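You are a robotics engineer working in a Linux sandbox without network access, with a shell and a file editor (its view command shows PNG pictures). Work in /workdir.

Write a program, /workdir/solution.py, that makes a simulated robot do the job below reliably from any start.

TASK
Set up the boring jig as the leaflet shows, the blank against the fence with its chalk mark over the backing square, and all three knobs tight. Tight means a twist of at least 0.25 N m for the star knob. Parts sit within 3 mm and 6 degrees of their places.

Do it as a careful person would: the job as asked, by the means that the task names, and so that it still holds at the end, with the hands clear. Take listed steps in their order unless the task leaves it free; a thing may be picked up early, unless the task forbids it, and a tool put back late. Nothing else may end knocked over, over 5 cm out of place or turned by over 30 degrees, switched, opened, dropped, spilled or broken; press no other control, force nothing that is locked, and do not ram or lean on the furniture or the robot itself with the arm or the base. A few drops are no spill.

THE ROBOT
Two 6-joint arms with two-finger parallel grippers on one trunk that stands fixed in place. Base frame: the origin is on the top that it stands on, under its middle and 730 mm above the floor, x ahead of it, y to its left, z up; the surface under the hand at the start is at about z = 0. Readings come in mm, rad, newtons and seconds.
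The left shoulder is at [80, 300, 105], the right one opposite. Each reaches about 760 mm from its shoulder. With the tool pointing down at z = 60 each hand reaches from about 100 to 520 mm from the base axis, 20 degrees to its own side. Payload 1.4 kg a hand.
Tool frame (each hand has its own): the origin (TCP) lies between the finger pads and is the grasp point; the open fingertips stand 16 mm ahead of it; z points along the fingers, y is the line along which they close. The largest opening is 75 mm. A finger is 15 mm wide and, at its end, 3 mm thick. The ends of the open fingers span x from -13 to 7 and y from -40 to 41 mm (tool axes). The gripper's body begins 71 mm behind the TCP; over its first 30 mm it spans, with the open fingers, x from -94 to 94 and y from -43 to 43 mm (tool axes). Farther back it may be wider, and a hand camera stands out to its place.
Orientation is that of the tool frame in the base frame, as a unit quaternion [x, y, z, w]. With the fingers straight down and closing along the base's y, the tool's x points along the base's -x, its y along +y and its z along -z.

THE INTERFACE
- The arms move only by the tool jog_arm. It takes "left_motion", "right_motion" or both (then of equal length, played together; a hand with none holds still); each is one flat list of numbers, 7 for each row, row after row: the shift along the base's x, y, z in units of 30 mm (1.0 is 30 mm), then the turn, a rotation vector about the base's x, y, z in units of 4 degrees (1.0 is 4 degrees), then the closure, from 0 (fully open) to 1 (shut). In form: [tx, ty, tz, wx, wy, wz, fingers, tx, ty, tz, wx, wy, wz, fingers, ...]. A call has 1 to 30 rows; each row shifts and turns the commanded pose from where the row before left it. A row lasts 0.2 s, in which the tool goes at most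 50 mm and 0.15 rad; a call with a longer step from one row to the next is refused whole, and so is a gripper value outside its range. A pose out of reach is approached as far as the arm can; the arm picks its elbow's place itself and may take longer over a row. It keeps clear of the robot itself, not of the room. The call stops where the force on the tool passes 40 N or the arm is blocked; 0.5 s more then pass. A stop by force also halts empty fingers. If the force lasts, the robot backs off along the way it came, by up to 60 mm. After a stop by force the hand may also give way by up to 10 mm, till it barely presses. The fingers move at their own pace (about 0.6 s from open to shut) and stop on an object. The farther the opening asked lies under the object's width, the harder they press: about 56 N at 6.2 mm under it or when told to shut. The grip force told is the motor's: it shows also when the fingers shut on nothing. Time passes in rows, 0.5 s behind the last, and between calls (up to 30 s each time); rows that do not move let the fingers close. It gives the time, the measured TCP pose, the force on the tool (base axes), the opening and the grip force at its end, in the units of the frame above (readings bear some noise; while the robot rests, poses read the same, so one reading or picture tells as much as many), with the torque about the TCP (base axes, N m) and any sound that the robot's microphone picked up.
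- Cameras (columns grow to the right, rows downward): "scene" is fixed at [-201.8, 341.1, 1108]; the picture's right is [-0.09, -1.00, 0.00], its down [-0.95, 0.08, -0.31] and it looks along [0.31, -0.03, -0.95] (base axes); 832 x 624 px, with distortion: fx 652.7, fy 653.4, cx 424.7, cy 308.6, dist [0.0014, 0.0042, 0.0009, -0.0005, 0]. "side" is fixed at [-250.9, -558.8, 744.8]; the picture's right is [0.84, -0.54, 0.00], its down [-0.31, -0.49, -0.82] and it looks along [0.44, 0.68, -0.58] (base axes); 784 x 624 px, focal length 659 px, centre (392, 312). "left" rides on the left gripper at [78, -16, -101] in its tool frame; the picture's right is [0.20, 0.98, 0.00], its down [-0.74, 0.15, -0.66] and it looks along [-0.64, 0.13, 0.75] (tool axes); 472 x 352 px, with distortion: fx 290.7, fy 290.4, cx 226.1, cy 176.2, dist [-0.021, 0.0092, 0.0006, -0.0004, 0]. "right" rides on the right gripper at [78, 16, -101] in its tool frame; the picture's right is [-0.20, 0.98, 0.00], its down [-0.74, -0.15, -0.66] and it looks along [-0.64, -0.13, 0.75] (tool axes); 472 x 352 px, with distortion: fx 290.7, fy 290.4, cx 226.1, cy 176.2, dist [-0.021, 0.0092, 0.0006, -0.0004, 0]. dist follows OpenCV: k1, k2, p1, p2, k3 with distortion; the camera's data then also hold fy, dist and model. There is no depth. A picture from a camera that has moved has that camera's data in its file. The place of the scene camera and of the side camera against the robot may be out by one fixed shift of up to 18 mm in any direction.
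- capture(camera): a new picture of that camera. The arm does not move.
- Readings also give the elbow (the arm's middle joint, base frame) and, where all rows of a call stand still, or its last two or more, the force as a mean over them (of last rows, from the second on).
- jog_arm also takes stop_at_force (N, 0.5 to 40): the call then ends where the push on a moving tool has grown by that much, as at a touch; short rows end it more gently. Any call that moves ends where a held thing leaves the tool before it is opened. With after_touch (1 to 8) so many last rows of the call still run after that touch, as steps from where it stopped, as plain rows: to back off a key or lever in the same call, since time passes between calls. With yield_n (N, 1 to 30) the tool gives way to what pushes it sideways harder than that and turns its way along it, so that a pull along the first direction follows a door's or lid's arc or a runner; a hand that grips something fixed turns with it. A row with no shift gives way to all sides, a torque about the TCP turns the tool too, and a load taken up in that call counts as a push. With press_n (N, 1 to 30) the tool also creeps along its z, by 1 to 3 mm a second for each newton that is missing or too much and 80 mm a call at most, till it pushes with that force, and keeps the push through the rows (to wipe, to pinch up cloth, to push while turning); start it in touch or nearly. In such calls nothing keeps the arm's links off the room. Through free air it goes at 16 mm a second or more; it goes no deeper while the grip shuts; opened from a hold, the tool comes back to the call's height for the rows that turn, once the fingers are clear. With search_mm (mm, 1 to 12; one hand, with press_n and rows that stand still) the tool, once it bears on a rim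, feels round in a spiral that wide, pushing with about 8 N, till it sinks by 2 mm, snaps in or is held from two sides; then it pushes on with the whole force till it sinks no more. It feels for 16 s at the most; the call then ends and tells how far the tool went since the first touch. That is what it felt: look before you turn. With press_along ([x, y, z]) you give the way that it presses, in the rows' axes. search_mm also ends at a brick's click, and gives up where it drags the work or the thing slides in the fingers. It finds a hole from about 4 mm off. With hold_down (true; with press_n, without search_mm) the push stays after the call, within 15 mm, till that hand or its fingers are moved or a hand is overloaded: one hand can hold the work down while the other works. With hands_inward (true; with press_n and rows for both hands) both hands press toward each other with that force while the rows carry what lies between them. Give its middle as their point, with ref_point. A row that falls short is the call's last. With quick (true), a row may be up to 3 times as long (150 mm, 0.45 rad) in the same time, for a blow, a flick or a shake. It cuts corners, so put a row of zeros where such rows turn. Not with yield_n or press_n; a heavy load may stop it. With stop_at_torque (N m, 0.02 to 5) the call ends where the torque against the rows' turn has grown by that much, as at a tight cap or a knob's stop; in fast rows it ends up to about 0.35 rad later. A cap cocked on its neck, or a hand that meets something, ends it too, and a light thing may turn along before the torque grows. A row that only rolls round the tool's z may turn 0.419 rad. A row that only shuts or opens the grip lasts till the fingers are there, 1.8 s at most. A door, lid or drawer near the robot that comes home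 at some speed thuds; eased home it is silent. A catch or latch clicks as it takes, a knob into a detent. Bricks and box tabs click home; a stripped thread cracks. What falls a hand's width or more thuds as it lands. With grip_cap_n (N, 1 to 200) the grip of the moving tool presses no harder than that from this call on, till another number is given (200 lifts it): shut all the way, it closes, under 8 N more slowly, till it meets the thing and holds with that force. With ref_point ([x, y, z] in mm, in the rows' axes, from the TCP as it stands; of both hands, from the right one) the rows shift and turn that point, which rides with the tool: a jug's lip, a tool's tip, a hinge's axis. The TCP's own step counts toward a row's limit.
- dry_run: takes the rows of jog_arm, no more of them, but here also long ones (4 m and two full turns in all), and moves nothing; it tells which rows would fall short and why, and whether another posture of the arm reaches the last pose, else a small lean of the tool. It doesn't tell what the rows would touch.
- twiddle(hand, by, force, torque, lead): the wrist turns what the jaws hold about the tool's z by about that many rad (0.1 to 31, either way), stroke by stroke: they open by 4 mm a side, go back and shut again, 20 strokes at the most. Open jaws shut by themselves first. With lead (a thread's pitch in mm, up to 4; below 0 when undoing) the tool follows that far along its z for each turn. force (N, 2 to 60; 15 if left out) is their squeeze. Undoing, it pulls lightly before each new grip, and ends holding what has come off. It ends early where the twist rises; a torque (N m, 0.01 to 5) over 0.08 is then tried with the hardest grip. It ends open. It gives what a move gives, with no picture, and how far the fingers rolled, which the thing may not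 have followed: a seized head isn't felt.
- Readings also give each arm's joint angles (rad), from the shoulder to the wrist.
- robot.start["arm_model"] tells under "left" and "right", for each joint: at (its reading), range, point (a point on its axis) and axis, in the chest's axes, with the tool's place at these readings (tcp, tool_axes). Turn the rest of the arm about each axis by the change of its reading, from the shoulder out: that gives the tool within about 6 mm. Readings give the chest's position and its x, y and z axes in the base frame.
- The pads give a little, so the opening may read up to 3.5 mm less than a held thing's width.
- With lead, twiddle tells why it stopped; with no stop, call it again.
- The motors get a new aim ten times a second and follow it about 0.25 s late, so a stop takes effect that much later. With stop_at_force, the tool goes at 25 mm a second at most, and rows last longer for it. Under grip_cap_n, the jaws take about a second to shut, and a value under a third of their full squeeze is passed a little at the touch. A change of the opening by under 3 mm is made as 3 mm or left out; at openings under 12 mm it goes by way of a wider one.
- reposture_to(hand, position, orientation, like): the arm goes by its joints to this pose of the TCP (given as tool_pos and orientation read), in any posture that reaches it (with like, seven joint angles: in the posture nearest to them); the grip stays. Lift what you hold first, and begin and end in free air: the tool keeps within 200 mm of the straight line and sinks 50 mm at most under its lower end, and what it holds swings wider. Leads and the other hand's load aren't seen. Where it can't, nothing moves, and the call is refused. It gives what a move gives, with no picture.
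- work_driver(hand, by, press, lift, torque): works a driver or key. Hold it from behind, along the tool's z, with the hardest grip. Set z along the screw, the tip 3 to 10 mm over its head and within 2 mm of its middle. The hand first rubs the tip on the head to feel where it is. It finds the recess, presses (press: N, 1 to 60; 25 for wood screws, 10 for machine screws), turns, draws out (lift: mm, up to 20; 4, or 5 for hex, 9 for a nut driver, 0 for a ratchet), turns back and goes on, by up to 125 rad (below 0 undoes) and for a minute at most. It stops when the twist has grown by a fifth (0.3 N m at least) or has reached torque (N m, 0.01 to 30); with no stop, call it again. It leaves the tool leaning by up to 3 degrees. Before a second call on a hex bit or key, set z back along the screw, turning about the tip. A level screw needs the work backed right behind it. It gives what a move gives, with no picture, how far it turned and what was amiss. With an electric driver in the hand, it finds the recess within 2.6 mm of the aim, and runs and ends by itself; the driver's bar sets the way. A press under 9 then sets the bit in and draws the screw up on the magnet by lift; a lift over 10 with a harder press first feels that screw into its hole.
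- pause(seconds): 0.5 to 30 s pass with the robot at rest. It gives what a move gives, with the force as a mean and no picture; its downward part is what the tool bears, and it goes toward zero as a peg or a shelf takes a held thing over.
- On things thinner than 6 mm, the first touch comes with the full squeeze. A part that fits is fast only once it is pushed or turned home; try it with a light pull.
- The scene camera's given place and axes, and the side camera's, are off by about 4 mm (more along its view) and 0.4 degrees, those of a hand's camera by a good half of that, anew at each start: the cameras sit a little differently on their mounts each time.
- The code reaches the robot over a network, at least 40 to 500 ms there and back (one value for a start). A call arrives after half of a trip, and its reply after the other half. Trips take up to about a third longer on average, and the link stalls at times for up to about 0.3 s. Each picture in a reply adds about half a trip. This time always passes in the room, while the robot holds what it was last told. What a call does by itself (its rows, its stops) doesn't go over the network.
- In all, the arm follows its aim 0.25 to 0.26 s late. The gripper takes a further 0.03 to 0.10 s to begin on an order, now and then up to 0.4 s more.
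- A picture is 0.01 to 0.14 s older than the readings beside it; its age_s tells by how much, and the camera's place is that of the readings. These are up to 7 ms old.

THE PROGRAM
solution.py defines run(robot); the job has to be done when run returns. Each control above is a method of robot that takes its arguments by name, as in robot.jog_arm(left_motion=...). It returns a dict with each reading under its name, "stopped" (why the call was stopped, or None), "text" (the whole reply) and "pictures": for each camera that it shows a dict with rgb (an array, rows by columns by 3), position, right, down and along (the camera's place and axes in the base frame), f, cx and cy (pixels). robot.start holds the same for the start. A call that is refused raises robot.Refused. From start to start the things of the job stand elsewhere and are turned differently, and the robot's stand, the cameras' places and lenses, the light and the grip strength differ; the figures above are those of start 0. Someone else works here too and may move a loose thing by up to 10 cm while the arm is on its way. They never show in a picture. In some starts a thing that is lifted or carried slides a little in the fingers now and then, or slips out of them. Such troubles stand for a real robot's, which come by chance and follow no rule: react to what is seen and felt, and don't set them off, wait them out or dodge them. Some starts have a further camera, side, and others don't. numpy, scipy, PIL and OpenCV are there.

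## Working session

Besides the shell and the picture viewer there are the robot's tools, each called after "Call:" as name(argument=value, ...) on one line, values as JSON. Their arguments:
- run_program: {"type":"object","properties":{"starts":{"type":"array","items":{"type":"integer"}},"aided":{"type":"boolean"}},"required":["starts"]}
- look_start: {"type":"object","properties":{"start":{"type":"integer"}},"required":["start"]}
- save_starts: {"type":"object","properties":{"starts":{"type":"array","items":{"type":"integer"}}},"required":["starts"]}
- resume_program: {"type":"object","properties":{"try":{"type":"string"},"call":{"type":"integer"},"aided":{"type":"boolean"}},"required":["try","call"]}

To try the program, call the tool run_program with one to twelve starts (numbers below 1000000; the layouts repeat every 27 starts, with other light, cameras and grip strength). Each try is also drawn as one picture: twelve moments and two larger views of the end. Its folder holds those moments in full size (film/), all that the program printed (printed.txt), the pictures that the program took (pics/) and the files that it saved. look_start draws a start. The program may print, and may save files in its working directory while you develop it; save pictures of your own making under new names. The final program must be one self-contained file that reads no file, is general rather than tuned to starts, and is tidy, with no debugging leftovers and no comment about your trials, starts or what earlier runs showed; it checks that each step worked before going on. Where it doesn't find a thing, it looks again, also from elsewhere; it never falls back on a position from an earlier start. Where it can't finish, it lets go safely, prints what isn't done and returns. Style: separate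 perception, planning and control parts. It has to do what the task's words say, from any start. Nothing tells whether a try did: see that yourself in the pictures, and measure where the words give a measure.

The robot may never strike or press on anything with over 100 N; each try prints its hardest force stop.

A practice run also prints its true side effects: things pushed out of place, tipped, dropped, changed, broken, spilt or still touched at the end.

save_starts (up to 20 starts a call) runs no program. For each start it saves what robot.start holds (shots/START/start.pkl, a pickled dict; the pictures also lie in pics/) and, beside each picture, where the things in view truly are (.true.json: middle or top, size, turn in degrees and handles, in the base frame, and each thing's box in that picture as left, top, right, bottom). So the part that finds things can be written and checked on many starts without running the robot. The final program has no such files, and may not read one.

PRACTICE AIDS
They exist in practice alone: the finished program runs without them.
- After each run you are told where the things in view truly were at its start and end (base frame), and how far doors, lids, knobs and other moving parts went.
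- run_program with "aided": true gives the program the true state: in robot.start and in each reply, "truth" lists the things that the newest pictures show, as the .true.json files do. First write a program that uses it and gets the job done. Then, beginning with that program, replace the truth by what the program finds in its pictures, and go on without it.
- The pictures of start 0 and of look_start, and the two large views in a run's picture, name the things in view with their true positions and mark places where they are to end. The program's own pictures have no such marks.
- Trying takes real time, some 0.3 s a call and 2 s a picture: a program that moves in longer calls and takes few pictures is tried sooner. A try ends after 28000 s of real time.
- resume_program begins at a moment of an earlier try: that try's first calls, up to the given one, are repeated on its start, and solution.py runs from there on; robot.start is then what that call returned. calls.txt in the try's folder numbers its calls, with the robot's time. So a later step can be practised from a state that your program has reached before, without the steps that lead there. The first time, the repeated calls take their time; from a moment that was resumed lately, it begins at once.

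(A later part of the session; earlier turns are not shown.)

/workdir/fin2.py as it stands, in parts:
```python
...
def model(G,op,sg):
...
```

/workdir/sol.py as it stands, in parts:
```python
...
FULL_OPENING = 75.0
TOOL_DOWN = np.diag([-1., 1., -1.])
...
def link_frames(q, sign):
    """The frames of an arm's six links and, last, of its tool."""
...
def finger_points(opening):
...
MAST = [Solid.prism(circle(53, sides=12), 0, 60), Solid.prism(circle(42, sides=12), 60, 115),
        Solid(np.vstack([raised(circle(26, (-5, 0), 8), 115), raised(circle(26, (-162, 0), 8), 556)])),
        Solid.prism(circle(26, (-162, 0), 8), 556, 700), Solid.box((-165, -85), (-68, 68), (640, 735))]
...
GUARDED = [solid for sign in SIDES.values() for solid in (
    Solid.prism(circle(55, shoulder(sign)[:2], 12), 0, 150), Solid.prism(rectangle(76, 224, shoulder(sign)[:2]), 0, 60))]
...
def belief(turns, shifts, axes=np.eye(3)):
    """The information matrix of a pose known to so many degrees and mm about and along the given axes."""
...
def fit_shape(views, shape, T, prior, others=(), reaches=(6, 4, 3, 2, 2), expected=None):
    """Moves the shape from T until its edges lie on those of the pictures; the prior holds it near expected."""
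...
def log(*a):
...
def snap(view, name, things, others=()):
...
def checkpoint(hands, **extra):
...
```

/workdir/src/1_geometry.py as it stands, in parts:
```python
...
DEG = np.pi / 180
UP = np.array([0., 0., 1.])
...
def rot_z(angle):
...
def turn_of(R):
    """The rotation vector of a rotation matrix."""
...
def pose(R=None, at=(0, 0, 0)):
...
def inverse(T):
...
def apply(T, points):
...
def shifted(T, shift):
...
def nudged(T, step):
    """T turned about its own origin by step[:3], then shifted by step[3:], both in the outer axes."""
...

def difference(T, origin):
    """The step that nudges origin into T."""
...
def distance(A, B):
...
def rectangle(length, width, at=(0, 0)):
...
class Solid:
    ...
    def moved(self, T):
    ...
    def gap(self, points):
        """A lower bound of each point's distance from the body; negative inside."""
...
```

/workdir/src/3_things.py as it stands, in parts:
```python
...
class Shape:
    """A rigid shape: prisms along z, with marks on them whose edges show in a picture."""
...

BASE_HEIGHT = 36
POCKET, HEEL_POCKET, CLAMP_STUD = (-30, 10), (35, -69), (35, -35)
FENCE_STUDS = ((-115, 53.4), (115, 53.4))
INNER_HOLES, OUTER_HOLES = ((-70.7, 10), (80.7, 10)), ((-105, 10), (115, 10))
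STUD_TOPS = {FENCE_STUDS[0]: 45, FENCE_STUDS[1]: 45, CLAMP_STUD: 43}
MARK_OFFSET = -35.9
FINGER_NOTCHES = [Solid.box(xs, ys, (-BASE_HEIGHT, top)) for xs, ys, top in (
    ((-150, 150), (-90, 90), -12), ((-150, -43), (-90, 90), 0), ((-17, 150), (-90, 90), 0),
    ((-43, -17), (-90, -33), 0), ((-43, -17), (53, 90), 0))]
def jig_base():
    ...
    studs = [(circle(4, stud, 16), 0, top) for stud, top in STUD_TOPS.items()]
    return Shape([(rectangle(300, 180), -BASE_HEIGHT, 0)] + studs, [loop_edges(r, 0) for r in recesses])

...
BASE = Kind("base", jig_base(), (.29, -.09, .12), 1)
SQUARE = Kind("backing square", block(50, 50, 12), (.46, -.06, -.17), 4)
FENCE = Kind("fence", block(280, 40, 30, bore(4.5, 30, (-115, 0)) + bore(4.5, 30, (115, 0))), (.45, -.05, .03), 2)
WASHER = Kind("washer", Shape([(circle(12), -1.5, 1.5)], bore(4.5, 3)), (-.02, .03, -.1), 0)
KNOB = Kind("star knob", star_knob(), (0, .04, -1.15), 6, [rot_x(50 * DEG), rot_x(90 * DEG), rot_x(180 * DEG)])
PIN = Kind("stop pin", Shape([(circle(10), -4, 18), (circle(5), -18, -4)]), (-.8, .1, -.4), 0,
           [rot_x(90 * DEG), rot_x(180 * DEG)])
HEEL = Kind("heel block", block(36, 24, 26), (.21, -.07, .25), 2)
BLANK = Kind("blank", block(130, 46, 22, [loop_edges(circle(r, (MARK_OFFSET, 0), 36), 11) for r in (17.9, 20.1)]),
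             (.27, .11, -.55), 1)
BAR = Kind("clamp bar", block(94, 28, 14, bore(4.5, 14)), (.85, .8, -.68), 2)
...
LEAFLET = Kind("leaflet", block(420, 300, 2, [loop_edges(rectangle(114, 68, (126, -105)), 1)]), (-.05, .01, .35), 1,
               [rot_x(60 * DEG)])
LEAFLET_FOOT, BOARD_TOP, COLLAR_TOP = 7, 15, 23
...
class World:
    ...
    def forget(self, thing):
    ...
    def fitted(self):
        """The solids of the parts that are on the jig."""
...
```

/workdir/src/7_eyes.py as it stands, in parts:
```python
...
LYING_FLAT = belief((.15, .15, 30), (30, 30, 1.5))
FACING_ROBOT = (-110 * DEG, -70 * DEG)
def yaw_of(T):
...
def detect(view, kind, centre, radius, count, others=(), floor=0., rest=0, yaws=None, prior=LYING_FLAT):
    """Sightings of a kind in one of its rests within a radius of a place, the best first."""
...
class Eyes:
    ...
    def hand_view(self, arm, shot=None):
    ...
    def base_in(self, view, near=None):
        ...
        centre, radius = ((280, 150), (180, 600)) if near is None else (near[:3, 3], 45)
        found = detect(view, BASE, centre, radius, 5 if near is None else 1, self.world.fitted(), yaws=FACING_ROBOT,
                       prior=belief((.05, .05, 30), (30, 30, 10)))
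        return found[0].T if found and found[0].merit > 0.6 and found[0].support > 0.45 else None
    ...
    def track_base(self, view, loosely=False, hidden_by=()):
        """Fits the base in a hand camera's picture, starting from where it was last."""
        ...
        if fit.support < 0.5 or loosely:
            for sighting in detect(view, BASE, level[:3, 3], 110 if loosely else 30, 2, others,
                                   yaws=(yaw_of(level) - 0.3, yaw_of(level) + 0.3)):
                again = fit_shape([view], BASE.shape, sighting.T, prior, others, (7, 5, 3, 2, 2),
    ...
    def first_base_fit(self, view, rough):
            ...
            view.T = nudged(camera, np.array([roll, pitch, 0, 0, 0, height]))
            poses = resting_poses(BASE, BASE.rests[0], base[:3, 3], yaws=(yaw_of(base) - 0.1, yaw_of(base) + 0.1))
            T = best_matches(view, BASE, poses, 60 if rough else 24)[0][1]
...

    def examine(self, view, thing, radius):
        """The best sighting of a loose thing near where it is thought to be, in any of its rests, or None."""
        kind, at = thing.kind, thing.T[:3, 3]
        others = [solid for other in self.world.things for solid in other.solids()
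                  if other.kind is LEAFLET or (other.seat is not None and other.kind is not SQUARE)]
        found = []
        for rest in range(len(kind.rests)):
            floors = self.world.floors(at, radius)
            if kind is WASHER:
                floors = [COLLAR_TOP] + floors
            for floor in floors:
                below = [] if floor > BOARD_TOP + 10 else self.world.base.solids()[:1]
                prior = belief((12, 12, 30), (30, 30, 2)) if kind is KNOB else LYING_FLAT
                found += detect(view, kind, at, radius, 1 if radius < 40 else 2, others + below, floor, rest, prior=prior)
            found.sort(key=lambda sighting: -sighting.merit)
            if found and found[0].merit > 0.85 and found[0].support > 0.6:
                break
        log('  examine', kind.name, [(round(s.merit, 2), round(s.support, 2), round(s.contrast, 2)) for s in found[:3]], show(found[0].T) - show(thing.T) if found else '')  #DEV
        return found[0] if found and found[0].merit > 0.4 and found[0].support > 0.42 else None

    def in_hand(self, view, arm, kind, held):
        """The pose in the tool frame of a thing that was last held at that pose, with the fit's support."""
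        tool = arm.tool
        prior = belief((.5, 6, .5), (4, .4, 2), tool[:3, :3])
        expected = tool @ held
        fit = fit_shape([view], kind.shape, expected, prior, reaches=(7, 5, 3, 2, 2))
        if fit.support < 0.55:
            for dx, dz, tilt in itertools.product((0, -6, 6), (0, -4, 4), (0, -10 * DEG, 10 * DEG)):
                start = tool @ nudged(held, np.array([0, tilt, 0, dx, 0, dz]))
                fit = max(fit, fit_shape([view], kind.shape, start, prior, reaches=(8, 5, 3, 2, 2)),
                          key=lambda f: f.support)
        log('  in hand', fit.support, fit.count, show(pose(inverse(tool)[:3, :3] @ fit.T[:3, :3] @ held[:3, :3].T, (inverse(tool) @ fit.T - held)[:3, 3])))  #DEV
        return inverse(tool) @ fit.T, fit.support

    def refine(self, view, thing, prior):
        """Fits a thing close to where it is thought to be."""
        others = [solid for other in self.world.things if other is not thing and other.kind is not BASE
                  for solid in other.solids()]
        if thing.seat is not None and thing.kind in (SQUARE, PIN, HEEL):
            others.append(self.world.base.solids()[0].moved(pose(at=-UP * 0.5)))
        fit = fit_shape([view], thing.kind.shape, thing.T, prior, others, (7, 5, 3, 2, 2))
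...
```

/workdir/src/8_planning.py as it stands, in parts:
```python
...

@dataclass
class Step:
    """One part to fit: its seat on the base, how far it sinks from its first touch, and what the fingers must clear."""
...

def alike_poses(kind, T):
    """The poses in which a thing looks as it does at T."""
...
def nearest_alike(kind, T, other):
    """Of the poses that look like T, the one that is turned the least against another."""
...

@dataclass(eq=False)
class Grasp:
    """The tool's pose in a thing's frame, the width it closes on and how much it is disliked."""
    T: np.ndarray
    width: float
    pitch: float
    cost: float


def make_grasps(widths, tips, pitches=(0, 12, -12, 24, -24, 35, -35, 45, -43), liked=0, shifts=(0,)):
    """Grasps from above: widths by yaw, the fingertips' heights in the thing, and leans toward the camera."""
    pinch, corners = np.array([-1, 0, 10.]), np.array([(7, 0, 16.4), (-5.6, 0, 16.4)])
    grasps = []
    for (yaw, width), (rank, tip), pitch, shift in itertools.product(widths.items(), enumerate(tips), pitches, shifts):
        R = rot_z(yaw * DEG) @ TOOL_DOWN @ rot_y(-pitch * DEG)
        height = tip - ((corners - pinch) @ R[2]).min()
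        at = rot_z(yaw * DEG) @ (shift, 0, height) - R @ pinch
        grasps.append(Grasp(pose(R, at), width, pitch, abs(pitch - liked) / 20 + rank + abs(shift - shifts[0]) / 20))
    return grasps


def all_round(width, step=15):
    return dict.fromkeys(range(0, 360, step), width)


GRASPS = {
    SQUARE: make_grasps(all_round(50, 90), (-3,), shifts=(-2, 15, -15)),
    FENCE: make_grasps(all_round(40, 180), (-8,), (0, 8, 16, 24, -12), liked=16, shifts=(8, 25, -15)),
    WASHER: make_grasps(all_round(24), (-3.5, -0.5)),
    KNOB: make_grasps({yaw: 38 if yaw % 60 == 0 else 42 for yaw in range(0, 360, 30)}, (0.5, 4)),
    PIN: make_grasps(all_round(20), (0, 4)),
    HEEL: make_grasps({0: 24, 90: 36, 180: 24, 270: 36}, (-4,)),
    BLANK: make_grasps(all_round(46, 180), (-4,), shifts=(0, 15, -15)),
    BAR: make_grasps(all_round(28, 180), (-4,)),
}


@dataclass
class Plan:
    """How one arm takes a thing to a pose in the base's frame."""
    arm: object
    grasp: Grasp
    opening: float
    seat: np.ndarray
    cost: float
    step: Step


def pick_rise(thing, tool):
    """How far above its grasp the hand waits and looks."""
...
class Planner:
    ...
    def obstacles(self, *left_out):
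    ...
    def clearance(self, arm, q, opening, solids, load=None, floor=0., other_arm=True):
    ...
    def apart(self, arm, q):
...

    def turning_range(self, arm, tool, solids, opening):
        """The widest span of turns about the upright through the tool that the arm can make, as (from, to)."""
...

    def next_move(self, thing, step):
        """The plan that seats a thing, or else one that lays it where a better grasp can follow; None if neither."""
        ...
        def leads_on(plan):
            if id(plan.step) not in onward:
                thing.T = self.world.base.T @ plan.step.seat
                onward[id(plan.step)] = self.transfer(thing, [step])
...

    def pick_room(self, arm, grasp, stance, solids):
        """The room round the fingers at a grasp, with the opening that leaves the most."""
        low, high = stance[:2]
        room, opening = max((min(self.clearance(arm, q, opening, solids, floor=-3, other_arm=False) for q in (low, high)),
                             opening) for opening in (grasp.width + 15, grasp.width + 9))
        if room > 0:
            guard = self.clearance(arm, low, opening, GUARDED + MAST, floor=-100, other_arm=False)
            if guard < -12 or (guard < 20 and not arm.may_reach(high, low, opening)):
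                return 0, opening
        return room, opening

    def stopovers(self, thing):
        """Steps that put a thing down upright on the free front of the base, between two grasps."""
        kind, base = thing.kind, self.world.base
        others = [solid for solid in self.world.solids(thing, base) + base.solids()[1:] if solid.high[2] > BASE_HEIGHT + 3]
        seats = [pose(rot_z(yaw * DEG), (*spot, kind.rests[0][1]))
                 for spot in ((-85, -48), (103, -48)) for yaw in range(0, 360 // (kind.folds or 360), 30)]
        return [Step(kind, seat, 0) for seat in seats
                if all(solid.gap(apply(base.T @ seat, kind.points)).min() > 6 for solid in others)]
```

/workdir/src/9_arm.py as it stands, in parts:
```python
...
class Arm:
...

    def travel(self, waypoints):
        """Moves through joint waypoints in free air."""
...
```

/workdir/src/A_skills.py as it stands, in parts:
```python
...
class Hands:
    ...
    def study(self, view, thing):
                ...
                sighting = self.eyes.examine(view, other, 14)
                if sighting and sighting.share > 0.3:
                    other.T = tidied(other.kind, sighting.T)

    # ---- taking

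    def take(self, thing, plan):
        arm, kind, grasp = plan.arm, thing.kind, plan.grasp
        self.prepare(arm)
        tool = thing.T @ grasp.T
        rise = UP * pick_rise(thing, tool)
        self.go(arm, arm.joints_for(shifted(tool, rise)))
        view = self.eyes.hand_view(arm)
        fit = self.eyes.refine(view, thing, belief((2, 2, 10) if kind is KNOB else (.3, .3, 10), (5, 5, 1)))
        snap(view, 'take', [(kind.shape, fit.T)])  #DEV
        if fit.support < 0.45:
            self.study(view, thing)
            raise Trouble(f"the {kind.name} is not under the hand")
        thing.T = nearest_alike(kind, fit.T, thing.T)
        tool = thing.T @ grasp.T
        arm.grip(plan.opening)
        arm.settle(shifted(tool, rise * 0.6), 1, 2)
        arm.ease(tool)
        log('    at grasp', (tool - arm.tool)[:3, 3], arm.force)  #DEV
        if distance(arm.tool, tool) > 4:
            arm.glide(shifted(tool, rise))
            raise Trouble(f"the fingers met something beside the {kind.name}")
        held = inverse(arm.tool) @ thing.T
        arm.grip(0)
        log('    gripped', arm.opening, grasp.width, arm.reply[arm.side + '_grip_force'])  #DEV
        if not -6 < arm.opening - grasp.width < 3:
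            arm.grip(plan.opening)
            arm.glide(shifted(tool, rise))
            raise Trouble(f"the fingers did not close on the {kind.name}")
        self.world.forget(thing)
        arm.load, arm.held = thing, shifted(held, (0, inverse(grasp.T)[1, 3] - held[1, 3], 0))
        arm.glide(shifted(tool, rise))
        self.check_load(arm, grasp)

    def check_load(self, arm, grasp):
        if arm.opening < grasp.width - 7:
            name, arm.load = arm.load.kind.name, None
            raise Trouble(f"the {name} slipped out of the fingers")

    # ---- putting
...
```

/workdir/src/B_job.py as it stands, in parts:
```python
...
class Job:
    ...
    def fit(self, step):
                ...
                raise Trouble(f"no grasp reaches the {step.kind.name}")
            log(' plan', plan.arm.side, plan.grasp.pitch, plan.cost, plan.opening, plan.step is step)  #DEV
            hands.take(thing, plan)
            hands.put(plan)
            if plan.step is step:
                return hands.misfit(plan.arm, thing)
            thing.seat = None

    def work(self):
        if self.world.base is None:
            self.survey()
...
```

```bash
cd /workdir
python3 - <<'E'
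import re
def sub(f, a, b, n=1):
    s=open(f).read(); assert s.count(a)>=1, (f,a); open(f,'w').write(s.replace(a,b) if n==0 else s.replace(a,b,n))
f='src/1_geometry.py'
sub(f,'''def difference(T, origin):''','''def swung(T, centre, angle):
    """T turned about the upright through a point."""
    return pose(rot_z(angle) @ T[:3, :3], centre + rot_z(angle) @ (T[:3, 3] - centre))


def difference(T, origin):''')
f='src/3_things.py'
sub(f,'BASE_HEIGHT = 36\n','BASE_HEIGHT, BASE_FEET = 38, 2\n')
sub(f,'{FENCE_STUDS[0]: 45, FENCE_STUDS[1]: 45, CLAMP_STUD: 43}','{FENCE_STUDS[0]: 40, FENCE_STUDS[1]: 40, CLAMP_STUD: 43}')
sub(f,'Shape([(rectangle(300, 180), -BASE_HEIGHT, 0)]','Shape([(rectangle(300, 180), BASE_FEET - BASE_HEIGHT, 0)]')
f='src/7_eyes.py'
sub(f,'self.world.fitted(), yaws=FACING_ROBOT,\n                       prior=','self.world.fitted(), BASE_FEET,\n                       yaws=FACING_ROBOT, prior=')
sub(f,'110 if loosely else 30, 2, others,\n','110 if loosely else 30, 2, others, BASE_FEET,\n')
sub(f,'base[:3, 3], yaws=(yaw_of(base) - 0.1, yaw_of(base) + 0.1))','base[:3, 3], BASE_FEET, (yaw_of(base) - 0.1, yaw_of(base) + 0.1))')
s=open(f).read()
i=s.index('    def examine(self')
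s=s[:i]+'''    def examine(self, view, thing, radius):
        """The best sighting of a loose thing near where it is thought to be, in any of its rests, or None."""
        kind, at = thing.kind, thing.T[:3, 3]
        others = [solid for other in self.world.things for solid in other.solids()
                  if other.kind is LEAFLET or (other.seat is not None and other.kind is not SQUARE)]
        floors = self.world.floors(at, radius)
        if kind is WASHER and BOARD_TOP in np.round(floors):
            floors = [COLLAR_TOP] + floors
        found = []
        for rest in range(len(kind.rests)):
            for floor in floors:
                below = [] if floor > COLLAR_TOP else self.world.base.solids()[:1]
                prior = belief((12, 12, 30), (30, 30, 2)) if kind is KNOB else LYING_FLAT
                found += detect(view, kind, at, radius, 1 if radius < 40 else 2, others + below, floor, rest, prior=prior)
            found.sort(key=lambda sighting: -sighting.merit - 0.1 * (abs(sighting.T[2, 3] - at[2]) < 4))
            if found and found[0].merit > 0.85 and found[0].support > 0.6:
                break
        log('  examine', kind.name, np.array([(s.merit, s.support, s.contrast) for s in found[:2]]).ravel(), np.r_[difference(nearest_alike(kind, found[0].T, thing.T), thing.T)[3:], np.degrees(difference(nearest_alike(kind, found[0].T, thing.T), thing.T)[:3])] if found else '')  #DEV
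        return found[0] if found and found[0].merit > 0.4 and found[0].support > 0.42 else None

    @staticmethod
    def in_hand(view, arm):
        """Fits the held thing: close to where it was in the fingers, unless the picture shows that it has slid."""
        tool, shape = arm.tool, arm.load.kind.shape
        expected, axes = tool @ arm.held, tool[:3, :3]
        fit = fit_shape([view], shape, expected, belief((.3, .5, .3), (.5, .3, .4), axes), reaches=(3, 2.5, 2, 2))
        log('  in hand', fit.support, fit.count, axes.T @ difference(fit.T, expected)[3:], np.degrees(axes.T @ difference(fit.T, expected)[:3]))  #DEV
        if fit.support > 0.6 and distance(fit.T, expected) < 0.8:
            return fit
        starts = [tool @ nudged(arm.held, np.array([0, tilt * DEG, 0, dx, 0, dz]))
                  for dx, dz, tilt in itertools.product((0, -4, 4), (0, -3, 3, 7), (0, -7, 7, -16, 16))]
        slid = max((fit_shape([view], shape, start, belief((.4, 5, .4), (2, .3, 2), axes), reaches=(6, 4, 2.5, 2, 2))
                    for start in starts), key=lambda option: option.support * min(1, option.count / max(fit.count, 1)))
        log('  or slid', slid.support, slid.count, axes.T @ difference(slid.T, expected)[3:], np.degrees(axes.T @ difference(slid.T, expected)[:3]))  #DEV
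        return slid if slid.support > fit.support + 0.08 else fit

    def refine(self, view, thing, prior, start=None):
        """Fits a thing close to where it is thought to be."""
        others = [solid for other in self.world.things if other is not thing and other.kind is not BASE
                  and (other.kind is not WASHER or thing.kind is not FENCE) for solid in other.solids()]
        if thing.seat is not None and thing.kind in (SQUARE, PIN, HEEL):
            others.append(self.world.base.solids()[0].moved(pose(at=-UP * 0.5)))
        fit = fit_shape([view], thing.kind.shape, thing.T if start is None else start, prior, others, (6, 4, 3, 2, 2))
        log('  refine', thing.kind.name, fit.support, fit.count, np.r_[difference(fit.T, thing.T)[3:], np.degrees(difference(fit.T, thing.T)[:3])])  #DEV
        return fit
'''
open(f,'w').write(s)

f='src/8_planning.py'
s=open(f).read()
i=s.index('@dataclass\nclass Step'); j=s.index('def alike_poses')
s=s[:i]+'''@dataclass(eq=False)
class Step:
    """One part to fit.

    seat: its pose in the base's frame. touch: how far above the seat it can first touch.
    stops: the shifts from the seat at which the fingers may leave it, the best first.
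    ground: what the fingers must clear there.
    """
    kind: Kind
    seat: np.ndarray
    touch: float
    where: str = ""
    stops: tuple = ((0, 0, 0),)
    ground: list = field(default_factory=lambda: BASE.shape.solids)

    @property
    def name(self):
        return f"{self.where} {self.kind.name}".strip()


THREAD_LENGTH, THREAD_PITCH = 5.4, 1.25


def leaflet_steps():
    """The parts in the leaflet's order; the blank is first put down a finger's width short of the fence."""
    def pair(kind, places, z, touch, stops):
        return [Step(kind, pose(at=(*place, z)), touch, where, stops) for place, where in zip(places, ("left", "right"))]

    on_thread = (UP * THREAD_LENGTH,)
    return [Step(SQUARE, pose(at=(*POCKET, -6)), 12, ground=FINGER_NOTCHES + BASE.shape.solids[1:]),
            Step(FENCE, pose(at=(0, FENCE_STUDS[0][1], 15)), 40),
            *pair(WASHER, FENCE_STUDS, 31.5, 10, (UP * 3,)),
            *pair(KNOB, FENCE_STUDS, 45, 7, on_thread),
            *pair(PIN, INNER_HOLES, 4, 14, (UP * 0, UP * 7)),
            Step(HEEL, pose(at=(*HEEL_POCKET, 9)), 4),
            Step(BLANK, pose(at=(5, 10.4, 11)), 22, stops=((0, -12, 0),)),
            Step(BAR, pose(rot_z(np.pi / 2), (*CLAMP_STUD, 29)), 21),
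            Step(KNOB, pose(at=(*CLAMP_STUD, 48)), 7, "clamp", on_thread)]


'''+s[j:]
open(f,'w').write(s)
sub(f,'''    """How one arm takes a thing to a pose in the base's frame."""
    arm: object
    grasp: Grasp
    opening: float
    seat: np.ndarray
    cost: float
    step: Step
''','''    """How one arm takes a thing to its stop, a pose in the base's frame at or near the step's seat."""
    arm: object
    grasp: Grasp
    opening: float
    step: Step
    stop: np.ndarray
    cost: float

    @property
    def depth(self):
        """How far the thing sinks from its first touch to the stop."""
        return self.step.touch - self.stop[2, 3] + self.step.seat[2, 3]
''')
s=open(f).read()
i=s.index('    def turning_range'); j=s.index('    def next_move')
s=s[:i]+'''    def turning_range(self, arm, tool, centre, opening):
        """The widest span of turns about the upright through a point that the tool can make, as (from, to)."""
        solids = self.obstacles()

        def possible(angle):
            stance = self.stance(arm, swung(tool, centre, angle), 14)
            return stance is not None and self.clearance(arm, stance[0], opening, solids, other_arm=False) > 3

        def limit(sign):
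            return [0., *itertools.takewhile(possible, sign * np.arange(1, 24) * 10 * DEG)][-1]

        return limit(-1), limit(1)

    def placing(self, arm, goal, step):
        """The joints at and above a goal and the cost of putting a thing there; None if that cannot be done."""
        stance = self.stance(arm, goal, step.touch + 8) if goal[2, 2] < -0.55 else None
        if stance is None:
            return None
        low, high, cost = stance
        cost += max(self.world.base.solids()[0].gap(np.r_[apply(goal, (-60, 0, 20))[:2], 20]) + 20, 0) / 50
        cost += 2 * (1 + goal[2, 2]) + (0 if arm.model.calibrated else 3)
        if step.kind is KNOB and step.touch:
            if goal[2, 2] > -np.cos(15 * DEG):
                return None
            cost += 3 * max(0.6 - arm.sign * low[5], 0)  # the wrist needs room for the first turn
        return low, high, cost

    def transfer(self, thing, steps, suits=lambda plan: True):
        """The best plan to take a thing to a stop of one of the steps with a single grasp, or None."""
        base, kind = self.world.base, thing.kind
        near = self.obstacles()
        far = self.obstacles(thing, base) + [solid.moved(base.T) for solid in steps[0].ground]
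        stops = [(step, shifted(seat, shift), rank) for step in steps for seat in alike_poses(kind, step.seat)
                 for rank, shift in enumerate(step.stops)]
        targets = base.T @ np.array([stop for _, stop, _ in stops])
        options, placings = [], {}
        for arm, grasp in itertools.product(self.arms, GRASPS[kind]):
            tool = thing.T @ grasp.T
            pick = self.stance(arm, tool, pick_rise(thing, tool)) if tool[2, 2] < -0.55 else None
            for (step, stop, rank), goal in zip(stops, targets @ grasp.T) if pick else ():
                key = (arm.sign, (np.round(goal[:3], 2) + 0).tobytes())
                if key not in placings:
                    placings[key] = self.placing(arm, goal, step)
                if placings[key]:
                    low, _, awkward = placings[key]
                    cost = grasp.cost + pick[2] + awkward + rank + 2 * (1 + tool[2, 2]) + 0.1 * abs(pick[0][5] - low[5])
                    options.append((cost, arm, grasp, pick, key, step, stop))
        best, rooms, allowed = None, {}, {}
        for cost, arm, grasp, pick, key, step, stop in sorted(options, key=lambda option: option[0]):
            if best and cost > best.cost - 0.2:
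                break
            if (arm, grasp) not in rooms:
                rooms[arm, grasp] = self.pick_room(arm, grasp, pick, near)
            room, opening = rooms[arm, grasp]
            if room < 0.8:
                continue
            if key not in rooms:
                rooms[key] = min(self.clearance(arm, q, grasp.width + 5, far, other_arm=False) for q in placings[key][:2])
            plan = Plan(arm, grasp, opening, step, stop, cost + max(6 - room, 0) / 2 + max(4 - rooms[key], 0) / 2)
            if rooms[key] >= 0.8 and (best is None or plan.cost < best.cost) and suits(plan):
                if (arm, grasp) not in allowed:
                    allowed[arm, grasp] = self.guard_allows(arm, pick, opening)
                best = plan if allowed[arm, grasp] else best
        return best

'''+s[j:]
i=s.index('    def pick_room'); j=s.index('    def stopovers')
s=s[:i]+'''    def pick_room(self, arm, grasp, stance, solids):
        """The room round the fingers at a grasp, with the opening that leaves the most."""
        return max((min(self.clearance(arm, q, opening, solids, floor=-3, other_arm=False) for q in stance[:2]), opening)
                   for opening in (grasp.width + 15, grasp.width + 9))

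    def guard_allows(self, arm, stance, opening):
        """Whether the robot's own guard lets the hand come down to a stance."""
        low, high = stance[:2]
        room = self.clearance(arm, low, opening, GUARDED + MAST, floor=-100, other_arm=False)
        return room > 20 or (room > -12 and arm.may_reach(high, low, opening))

    def shove(self, thing, length):
        """(arm, tool pose) from which shut fingers can push a thing on the base toward the fence, or None."""
        base, fingers = self.world.base.T, finger_points(0)
        solids, corners = self.obstacles(thing), apply(inverse(base) @ thing.T, thing.kind.shape.corners)
        options = []
        for arm, yaw, aside in itertools.product(self.arms, np.arange(-195, 16, 15) * DEG, (0, -10, -20)):
            tool = pose(rot_z(yaw) @ TOOL_DOWN, (0, 0, 24))
            points = apply(tool, fingers)
            x, y, _ = max(points[points[:, 2] < corners[:, 2].max()], key=lambda point: point[1])
            start = base @ shifted(tool, (corners[:, 0].mean() + aside - x, corners[:, 1].min() - 5 - y, 0))
            stances = [self.stance(arm, shifted(start, base[:3, 1] * along), 45) for along in (0, length + 12)]
            if all(stances) and arm.model.calibrated:
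                room = min(self.clearance(arm, stance[0], 0, solids, other_arm=False) for stance in stances)
                if room > 3:
                    options.append((stances[0][2] - aside / 10 + abs(np.sin(yaw)) + max(7 - room, 0), arm, start))
        return min(options, key=lambda option: option[0])[1:] if options else None

'''+s[j:]
s=s.replace('thing.T = self.world.base.T @ plan.step.seat','thing.T = self.world.base.T @ plan.step.seat')
open(f,'w').write(s)

f='src/9_arm.py'
s=open(f).read()
i=s.index('    def travel(self')
s=s[:i]+'''    def reckon(self):
        """After a move in free air: takes the aim from the readings again if the two have come apart."""
        adrift = distance(link_frames(self.aim_joints - self.trim, self.sign)[6], self.read_pose) > 6
        if adrift:
            log('   adrift', (self.aim - self.read_pose)[:3, 3], self.force)  #DEV
            self.aim = link_frames(self.joints + self.trim, self.sign)[6]
        return adrift

    def travel(self, waypoints):
        """Moves through joint waypoints in free air."""
        path, start = [], self.aim_joints
        for q in waypoints:
            q = q + self.trim
            probes = [link_frames(start + (q - start) * k / 8, self.sign)[6] for k in range(9)]
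            steps = np.array([difference(b, a) for a, b in zip(probes, probes[1:])])
            longest = max(np.linalg.norm(steps[:, 3:], axis=1).max() / 34,
                          np.linalg.norm(steps[:, :3], axis=1).max() / 0.115)
            path += list(np.linspace(start, q, int(8 * longest) + 2)[1:])
            start = q
        if not self.arrive(path):
            raise Trouble("the arm was stopped on its way")
        log('    travel', len(path), (self.aim - self.read_pose)[:3, 3])  #DEV
        if not self.reckon():
            self.learn(waypoints[-1], 0.4)

    def learn(self, goal, gain):
        """Trims the aims by what the joints are short of a goal in free air."""
        self.trim = np.clip(self.trim + np.clip(gain * (goal - self.joints), -0.4 * DEG, 0.4 * DEG), -DEG, DEG)

    def aims(self, poses):
        return [self.joints_for(T) + self.trim for T in poses]

    def line(self, T, pace):
        """The joint aims along a straight line from where the tool is to T."""
        start = self.tool
        step = difference(T, start)
        count = int(max(np.linalg.norm(step[3:]) / pace, np.linalg.norm(step[:3]) / 0.1)) + 1
        return self.aims(nudged(start, step * k / count) for k in range(1, count + 1))

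    def glide(self, T, pace=10., **options):
        """Moves the tool along a straight line; tells whether it ran to the end."""
        return self.play(self.line(T, pace), **options)

    def ease(self, T, pace=10.):
        return self.arrive(self.line(T, pace))

    def settle(self, T, tolerance=0.7, tries=3):
        """Brings the tool to T in free air."""
        for _ in range(tries):
            self.ease(T)
            miss = (T - self.tool)[:3, 3]
            log('    settle', miss, np.degrees(self.trim))  #DEV
            if not self.reckon():
                self.learn(self.joints_for(T), 0.6)
            if np.linalg.norm(miss * (1, 1, 0.5)) < tolerance:
                break

    def stir(self, T, radius, turns=3):
        """Draws a widening spiral round T and comes back; the soft arm follows it with a smaller one."""
        phases = np.arange(1, 7 * turns + 1) / 7
        radii = radius * (0.4 + 0.6 * phases / turns)
        offsets = np.c_[np.cos(2 * np.pi * phases), np.sin(2 * np.pi * phases), 0 * phases] * radii[:, None]
        return self.arrive(self.aims([shifted(T, offset) for offset in offsets] + [T]))

    def grip(self, opening, **options):
        if opening != self.asked_opening:
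            self.asked_opening = float(np.clip(opening, 0, FULL_OPENING))
            self.play([self.aim_joints], **options)
'''
open(f,'w').write(s)

f='src/A_skills.py'
s=open(f).read()
i=s.index('    # ---- taking')
s=s[:i].replace("if sighting and sighting.share > 0.3:","if sighting and sighting.share > 0.3 and sighting.support > 0.5:")+'''    # ---- taking

    def take(self, thing, plan):
        arm, kind, grasp = plan.arm, thing.kind, plan.grasp
        self.prepare(arm)
        arm.grip(FULL_OPENING)
        tool = thing.T @ grasp.T
        rise = UP * pick_rise(thing, tool)
        self.go(arm, arm.joints_for(shifted(tool, rise)))
        view = self.eyes.hand_view(arm)
        fit = self.eyes.refine(view, thing, belief((2, 2, 10) if kind is KNOB else (.3, .3, 10), (5, 5, .8)))
        snap(view, 'take', [(kind.shape, fit.T)])  #DEV
        if fit.support < 0.42:
            self.study(view, thing)
            raise Trouble(f"the {kind.name} is not under the hand")
        thing.T = nearest_alike(kind, fit.T, thing.T)
        tool = thing.T @ grasp.T
        arm.grip(plan.opening)
        arm.settle(shifted(tool, rise * 0.6), 1, 2)
        arm.ease(tool)
        miss = (tool - arm.tool)[:3, 3]
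        log('    at grasp', miss, arm.force)  #DEV
        if 1.3 < np.linalg.norm(miss) < 5:
            arm.ease(shifted(tool, miss * 0.8))
            log('    at grasp', (tool - arm.tool)[:3, 3], arm.force)  #DEV
        if distance(arm.tool, tool) > 3.5:
            arm.glide(shifted(tool, rise))
            raise Trouble(f"the fingers met something beside the {kind.name}")
        held = inverse(arm.tool) @ thing.T
        arm.grip(0)
        log('    gripped', arm.opening, grasp.width, arm.reply[arm.side + '_grip_force'])  #DEV
        if not -6 < arm.opening - grasp.width < 3:
            arm.grip(plan.opening)
            arm.glide(shifted(tool, rise))
            raise Trouble(f"the fingers did not close on the {kind.name}")
        self.world.forget(thing)
        arm.load, arm.held = thing, shifted(held, (0, inverse(grasp.T)[1, 3] - held[1, 3], 0))
        arm.glide(shifted(tool, rise))
        self.check_load(arm, grasp)

    @staticmethod
    def check_load(arm, grasp):
        if arm.opening < grasp.width - 7:
            name, arm.load = arm.load.kind.name, None
            raise Trouble(f"the {name} slipped out of the fingers")

    # ---- putting

    def sight(self, plan):
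        """Looks at the held thing and the base together; gives the tool pose that brings the thing to its stop."""
        arm = plan.arm
        self.check_load(arm, plan.grasp)
        kind, view = arm.load.kind, self.eyes.hand_view(arm)
        fit = self.eyes.in_hand(view, arm)
        if fit.support > 0.35:
            arm.held = nearest_alike(kind, inverse(arm.tool) @ fit.T, arm.held)
        arm.load.T = arm.tool @ arm.held
        found = self.eyes.track_base(view, hidden_by=arm.load.solids())
        snap(view, 'sight', [(kind.shape, arm.load.T), (BASE.shape, self.world.base.T)], self.world.fitted())  #DEV
        if not found or fit.support <= 0.35:
            raise Trouble(f"the {kind.name} and its place do not show clearly")
        return self.world.base.T @ plan.stop @ inverse(arm.held)

    def line_up(self, plan):
        """Brings the held thing just above its place; gives the tool pose that brings it to its stop."""
        arm, goal = plan.arm, self.sight(plan)
        for _ in range(3):
            arm.settle(shifted(goal, UP * (plan.depth + 3)), 0.7, 2)
            before, goal = goal, self.sight(plan)
            log('    lined up', (arm.tool - goal)[:3, 3] - UP * plan.depth, np.degrees(difference(arm.tool, goal)[:3]))  #DEV
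            if distance(before, goal) < 1.5:
                break
        return goal

    @staticmethod
    def lower(arm, goal, depth):
        """Lowers the held thing to the goal, feeling round where it sticks; tells whether it got there."""
        def height():
            return (arm.tool - goal)[2, 3]

        first = max(depth - 5, -2)
        for level in [first, *np.linspace(first, -2, int(np.ceil((first + 2) / 8)) + 1)[1:]]:
            aim, sunk = shifted(goal, UP * level), max(level + 2.5, 2) if depth > 2 else 4
            arm.ease(aim, 4)
            log('    lower', level, (arm.tool - goal)[:3, 3], arm.force)  #DEV
            for radius in (4, 6):
                if height() > sunk:
                    arm.stir(shifted(goal, UP * max(height() - 4.5, level - 1)), radius)
                    log('    stirred', radius, (arm.tool - goal)[:3, 3], arm.force)  #DEV
            if height() > sunk + (1 if level < first else 0):
                return False
        return True

    def let_go(self, arm, width, seat):
        """Opens a little and rises clear of the thing, which is then at the seat."""
        thing, arm.load = arm.load, None
        thing.T, thing.seat = self.world.base.T @ seat, seat
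        self.world.things.append(thing)
        arm.glide(shifted(arm.tool, UP * 0.5))
        arm.grip(width + 7)
        arm.glide(shifted(arm.tool, UP * pick_rise(thing, arm.tool)))
        arm.grip(FULL_OPENING)

    def put(self, plan):
        """Brings the held thing to its stop, screws it on if it is a knob for a stud, and lets go."""
        arm, step, kind = plan.arm, plan.step, plan.step.kind
        goal = self.world.base.T @ plan.stop @ inverse(arm.held)
        self.go(arm, arm.joints_for(shifted(goal, UP * (plan.depth + 9))))
        for _ in range(3):
            goal = self.line_up(plan)
            checkpoint(self, plan=plan, goal=goal)  #DEV
            if self.lower(arm, goal, plan.depth):
                self.check_load(arm, plan.grasp)
                seat = shifted(plan.stop, UP * (step.seat - plan.stop)[2, 3])
                if kind is KNOB and step.touch:
                    screwing = Screwing(plan, goal, self.world.base.T @ plan.stop, self.planner)
                    if screwing.start():
                        screwing.finish()
                        return self.let_go(arm, 46, seat @ pose(rot_z(screwing.angle)))
                else:
                    if kind is PIN and step.touch:  # pushed outward, the pins leave the blank the most room
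                        arm.ease(shifted(goal, self.world.base.T[:3, 0] * 2.5 * np.sign(seat[0, 3])))
                    return self.let_go(arm, plan.grasp.width, seat)
            arm.glide(shifted(arm.tool, UP * (plan.depth + 6 - (arm.tool - goal)[2, 3])))
        raise Trouble(f"the {kind.name} does not go into its place")

    def push_home(self, thing, seat):
        """Pushes a thing on the base toward the fence until it is at the seat; gives the arm that did it."""
        length = (seat - thing.seat)[1, 3]
        choice = self.planner.shove(thing, length)
        if choice is None:
            raise Trouble(f"the fingers have no room to push the {thing.kind.name}")
        (arm, start), toward = choice, self.world.base.T[:3, 1]
        self.go(arm, arm.joints_for(shifted(start, UP * 45)))
        before = self.world.base.T
        self.eyes.track_base(self.eyes.hand_view(arm))
        start = self.world.base.T @ inverse(before) @ start
        arm.grip(0)
        arm.settle(shifted(start, UP * 22), 1, 2)
        arm.ease(start, 6)
        log('    behind', (arm.tool - start)[:3, 3], arm.force)  #DEV
        if distance(arm.tool, start) < 4:
            arm.glide(shifted(start, toward * (5 + length + 6)), 2.5)
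            log('    pushed', (arm.tool - start)[:3, 3] @ toward - 5 - length, arm.force)  #DEV
            arm.glide(shifted(arm.tool, -toward * 7))
            thing.seat = shifted(thing.seat, (0, length, 0))
        arm.glide(shifted(arm.tool, UP * 45))
        arm.grip(FULL_OPENING)
        return arm

    def misfit(self, arm, thing):
        """How far a fitted thing is seen to be off its seat, as a step; None if it does not show there."""
        view = self.eyes.hand_view(arm)
        self.eyes.track_base(view)
        tight = self.eyes.refine(view, thing, belief((.3, .3, 3), (2, 2, .3)))
        fit = self.eyes.refine(view, thing, belief((3, 3, 10), (5, 5, 3)))
        snap(view, 'check', [(thing.kind.shape, tight.T), (thing.kind.shape, fit.T)])  #DEV
        return difference(tight.T, thing.T) if tight.support > 0.4 else None


class Screwing:
    """Turns a held knob down its stud stroke by stroke; angles count from the pose in which it was set on."""
    LOBE = 60 * DEG
    TIGHT = 0.6  # N m as read; the wrist's own friction makes up about 0.15 of it

    def __init__(self, plan, tool, knob, planner):
        self.arm, self.grasp, self.tool, self.centre = plan.arm, plan.grasp, tool, knob[:3, 3]
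        self.low, self.high = planner.turning_range(self.arm, tool, self.centre, 56)
        self.angle = self.turned = 0.
        log('    range', np.degrees([self.low, self.high]))  #DEV

    def pose_at(self, angle, turned, lift=0.):
        sunk = min(turned / (2 * np.pi) * THREAD_PITCH, THREAD_LENGTH)
        return shifted(swung(self.tool, self.centre, angle), UP * (lift - sunk))

    def swing(self, angle, holding, lift=0., **options):
        """Turns the hand to an angle; tells whether it got there."""
        shares = np.linspace(0, 1, int(abs(angle - self.angle) / 0.135) + 2)[1:]
        poses = [self.pose_at(self.angle + (angle - self.angle) * share,
                              self.turned + holding * (self.angle - angle) * share, lift) for share in shares]
        done = self.arm.play(self.arm.aims(poses), **options)
        if not done:
            angle += turn_of(self.arm.tool[:3, :3] @ poses[-1][:3, :3].T)[2]
            angle += 2 * np.pi * (angle < self.low - 0.2)
        self.turned += holding * (self.angle - angle)
        self.angle = angle
        log('    swing', done, np.degrees(angle), self.turned / 2 / np.pi, (self.arm.tool - self.tool)[:3, 3], self.arm.torque[2], self.arm.opening)  #DEV
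        return done

    def start(self):
        """Makes the first turn; tells whether the thread has taken, so that a light pull does not lift the knob."""
        if self.low > -100 * DEG:
            self.swing(self.high, False, -2)
        self.swing(max(self.low, self.angle - np.pi), True, -2, stop_at_torque=0.35)
        before = self.arm.tool[2, 3]
        self.swing(self.angle, True, 7)
        taken = self.arm.tool[2, 3] - before < 3.5
        self.swing(self.angle if taken else 0., taken, 0 if taken else 9)
        return taken

    def regrip(self):
        lobes = (self.high - self.angle + 0.02) // self.LOBE
        if lobes < 1:
            raise Trouble("the wrist has no room to turn the star knob")
        self.arm.grip(56)
        self.swing(self.angle + lobes * self.LOBE, False)
        self.arm.grip(0)
        Hands.check_load(self.arm, self.grasp)

    def finish(self):
        """Runs the knob down and tightens it."""
        snug, twists = False, [0.]
        while self.turned < 2 * np.pi * (THREAD_LENGTH / THREAD_PITCH + 3):
            if self.angle - self.low < 9 * DEG:
                self.regrip()
            if snug:
                self.swing(self.angle - 7 * DEG, True)
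                twists.append(self.arm.torque[2])
                if twists[-1] > self.TIGHT and twists[-2] > 0.7 * self.TIGHT:
                    return self.swing(self.angle + 4 * DEG, True)
                snug = len(twists) < 6 or max(twists[-3:]) > 0.3
            else:
                snug, twists = not self.swing(self.low, True, -0.5, stop_at_torque=0.3), [0.]
        raise Trouble("the star knob does not get tight")
'''
open(f,'w').write(s)

f='src/B_job.py'
sub(f,'''            if plan.step is step:
                return hands.misfit(plan.arm, thing)
''','''            if plan.step is step:
                hands.misfit(plan.arm, thing)
                if step.kind is BLANK:
                    hands.misfit(hands.push_home(thing, step.seat), thing)
                return
''')
sub(f,"plan.cost, plan.opening, plan.step is step)","plan.cost, plan.opening, plan.step is step, plan.depth)")
E
python3 build.py && cat t_plan.py t_scene.py
```

```text
2206 lines
from t_scene import *
from sol import *
import sol,time
sol.log=lambda *a:None
class R: pass
Arm.may_reach=lambda s,a,q,o: Planner([s],None).clearance(s,q,o,GUARDED,floor=-100,other_arm=False)>0
def truth_world(s):
    d=pickle.load(open('shots/%d/start.pkl'%s,'rb')); r=R(); r.start=d
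    arms=[Arm(r,x) for x in SIDES]; w=World(); eyes=Eyes(r,arms,w)
    v=eyes.fixed_view('scene',d['pictures']['scene']); B=eyes.base_in(v)
    T=pose(rot_z(-np.pi/2),(228 if B[0,3]<253 else 278,round(B[1,3]/50)*50,36)); w.set_base(T); eyes.register('scene',v,B); eyes.find_leaflet([v]); sol.STOCK.copy(); eyes.missing=lambda:[BOARD]; eyes.scan(v)
    seen=[]
    for ss in (s,s+27):
      for cam in ('scene','side','left','right'):
        try: tr=json.load(open('shots/%d/pics/000_%s.true.json'%(ss,cam)))['things']
        except Exception: continue
        for t in tr:
            k=N.get(t['name'])
            if k is None or any(np.linalg.norm(np.subtract(t['centre'],c))<8 for c in seen): continue
            seen.append(t['centre']); yaw=t['yaw']*DEG+(np.pi/2 if k is BAR else 0)
            w.things.append(Thing(k,pose(rot_z(yaw)@rot_x(t['tilt']*DEG),t['centre'])))
    return arms,w
if __name__=='__main__':
  for s in map(int,sys.argv[1:]):
    arms,w=truth_world(s); pl=Planner(arms,w); out=[]; t0=time.time()
    arms[0].model.calibrated=True
    for st in leaflet_steps():
        if st.kind is BLANK: st.seat=shifted(st.seat,(0,-9,0))
        done=False
        for th in sorted(w.loose(st.kind),key=lambda t:-t.T[2,2]):
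            txt=''
            for k in range(3):
                th.T=tidied(th.kind,th.T)
                p=pl.next_move(th,st)
                if p is None: break
                p.arm.model.calibrated=True
                txt+='%s%+d/%.1f '%(p.arm.side[0],p.grasp.pitch,p.cost); th.T=w.base.T@p.seat
                if p.step is st: th.seat=p.seat; done=True; break
            if done: break
        out.append(st.kind.name.split()[-1][:4]+':'+(txt.strip() if done else 'NONE' if w.loose(st.kind) else '?'))
    print(s,w.base.T[:2,3],' | '.join(out),round(time.time()-t0),flush=True)
from sol import *
import pickle,json,sys,time
from mont import mont
N={'backing square':SQUARE,'beech fence':FENCE,'washer':WASHER,'stop pin':PIN,'opener blank':BLANK,'heel block':HEEL,'clamp bar':BAR,'star knob':KNOB,'stop holder':HOLDER}
def load(s,cam):
    d=pickle.load(open('shots/%d/start.pkl'%s,'rb'))
    if cam not in d['pictures']: return None,None
    p=d['pictures'][cam]; v=View(p,camera_pose(p))
    for side,sg in SIDES.items():
        F=link_frames(np.delete(d[side+'_joint angles'],2),sg)
        v.hide_balls(arm_balls(F,sg),8); v.hide_solids([x.moved(F[6]) for x in finger_solids(75)+[PALM]],15)
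    v.hide_solids(STAND,8); v.bench_colour=bench_colour(v,[])
    return v,json.load(open('shots/%d/pics/000_%s.true.json'%(s,cam)))['things']
if __name__=='__main__':
  ims=[]
  for s in range(0,40):
    v,tr=load(s,'scene'); t=time.time()
    out=[]
    for k in (BASE,BOARD,FENCE):
        c=best_matches(v,k,resting_poses(k,k.rests[0],(300,150),yaws=(-1.9,-1.25) if k is not BOARD else None),(200,600),2)
        sc,T=best_matches(v,k,resting_poses(k,k.rests[0],c[0][1][:3,3],yaws=(-1.9,-1.25) if k is not BOARD else None),20)[0]
        f=fit_shape([v],k.shape,T,belief((.5,.5,30),(30,30,5)),reaches=(4,3,2,2)); out.append((k.shape,f.T))
        print(s if k is BASE else '',k.name,'%.2f %.2f %.2f %.2f'%(c[0][0],c[1][0],sc,f.support),show(f.T)[[0,1,5]].round(),end=' ')
    B=out[0][1]; k=LEAFLET; T=shifted(B,(290,0,0))
    for r in (160,30): sc,T=best_matches(v,k,resting_poses(k,k.rests[1],T[:3,3],yaws=(-1.75,-1.4)),r)[0]
    f=fit_shape([v],k.shape,T,belief((2,2,30),(30,30,5)),reaches=(6,4,3,2,2)); out.append((k.shape,f.T))
    print('leaf %.2f %.2f'%(sc,f.support),(f.T[:3,3]-B[:3,3]).round(),np.degrees(np.arctan2(f.T[1,0],f.T[0,0])).round(),np.degrees(np.arccos(f.T[2,2])).round(),round(time.time()-t,1))
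    ims.append(cv2.resize(overlay(v,out,1),(480,360),interpolation=cv2.INTER_AREA))
  mont(ims[:16],4,'v/a.png')
```

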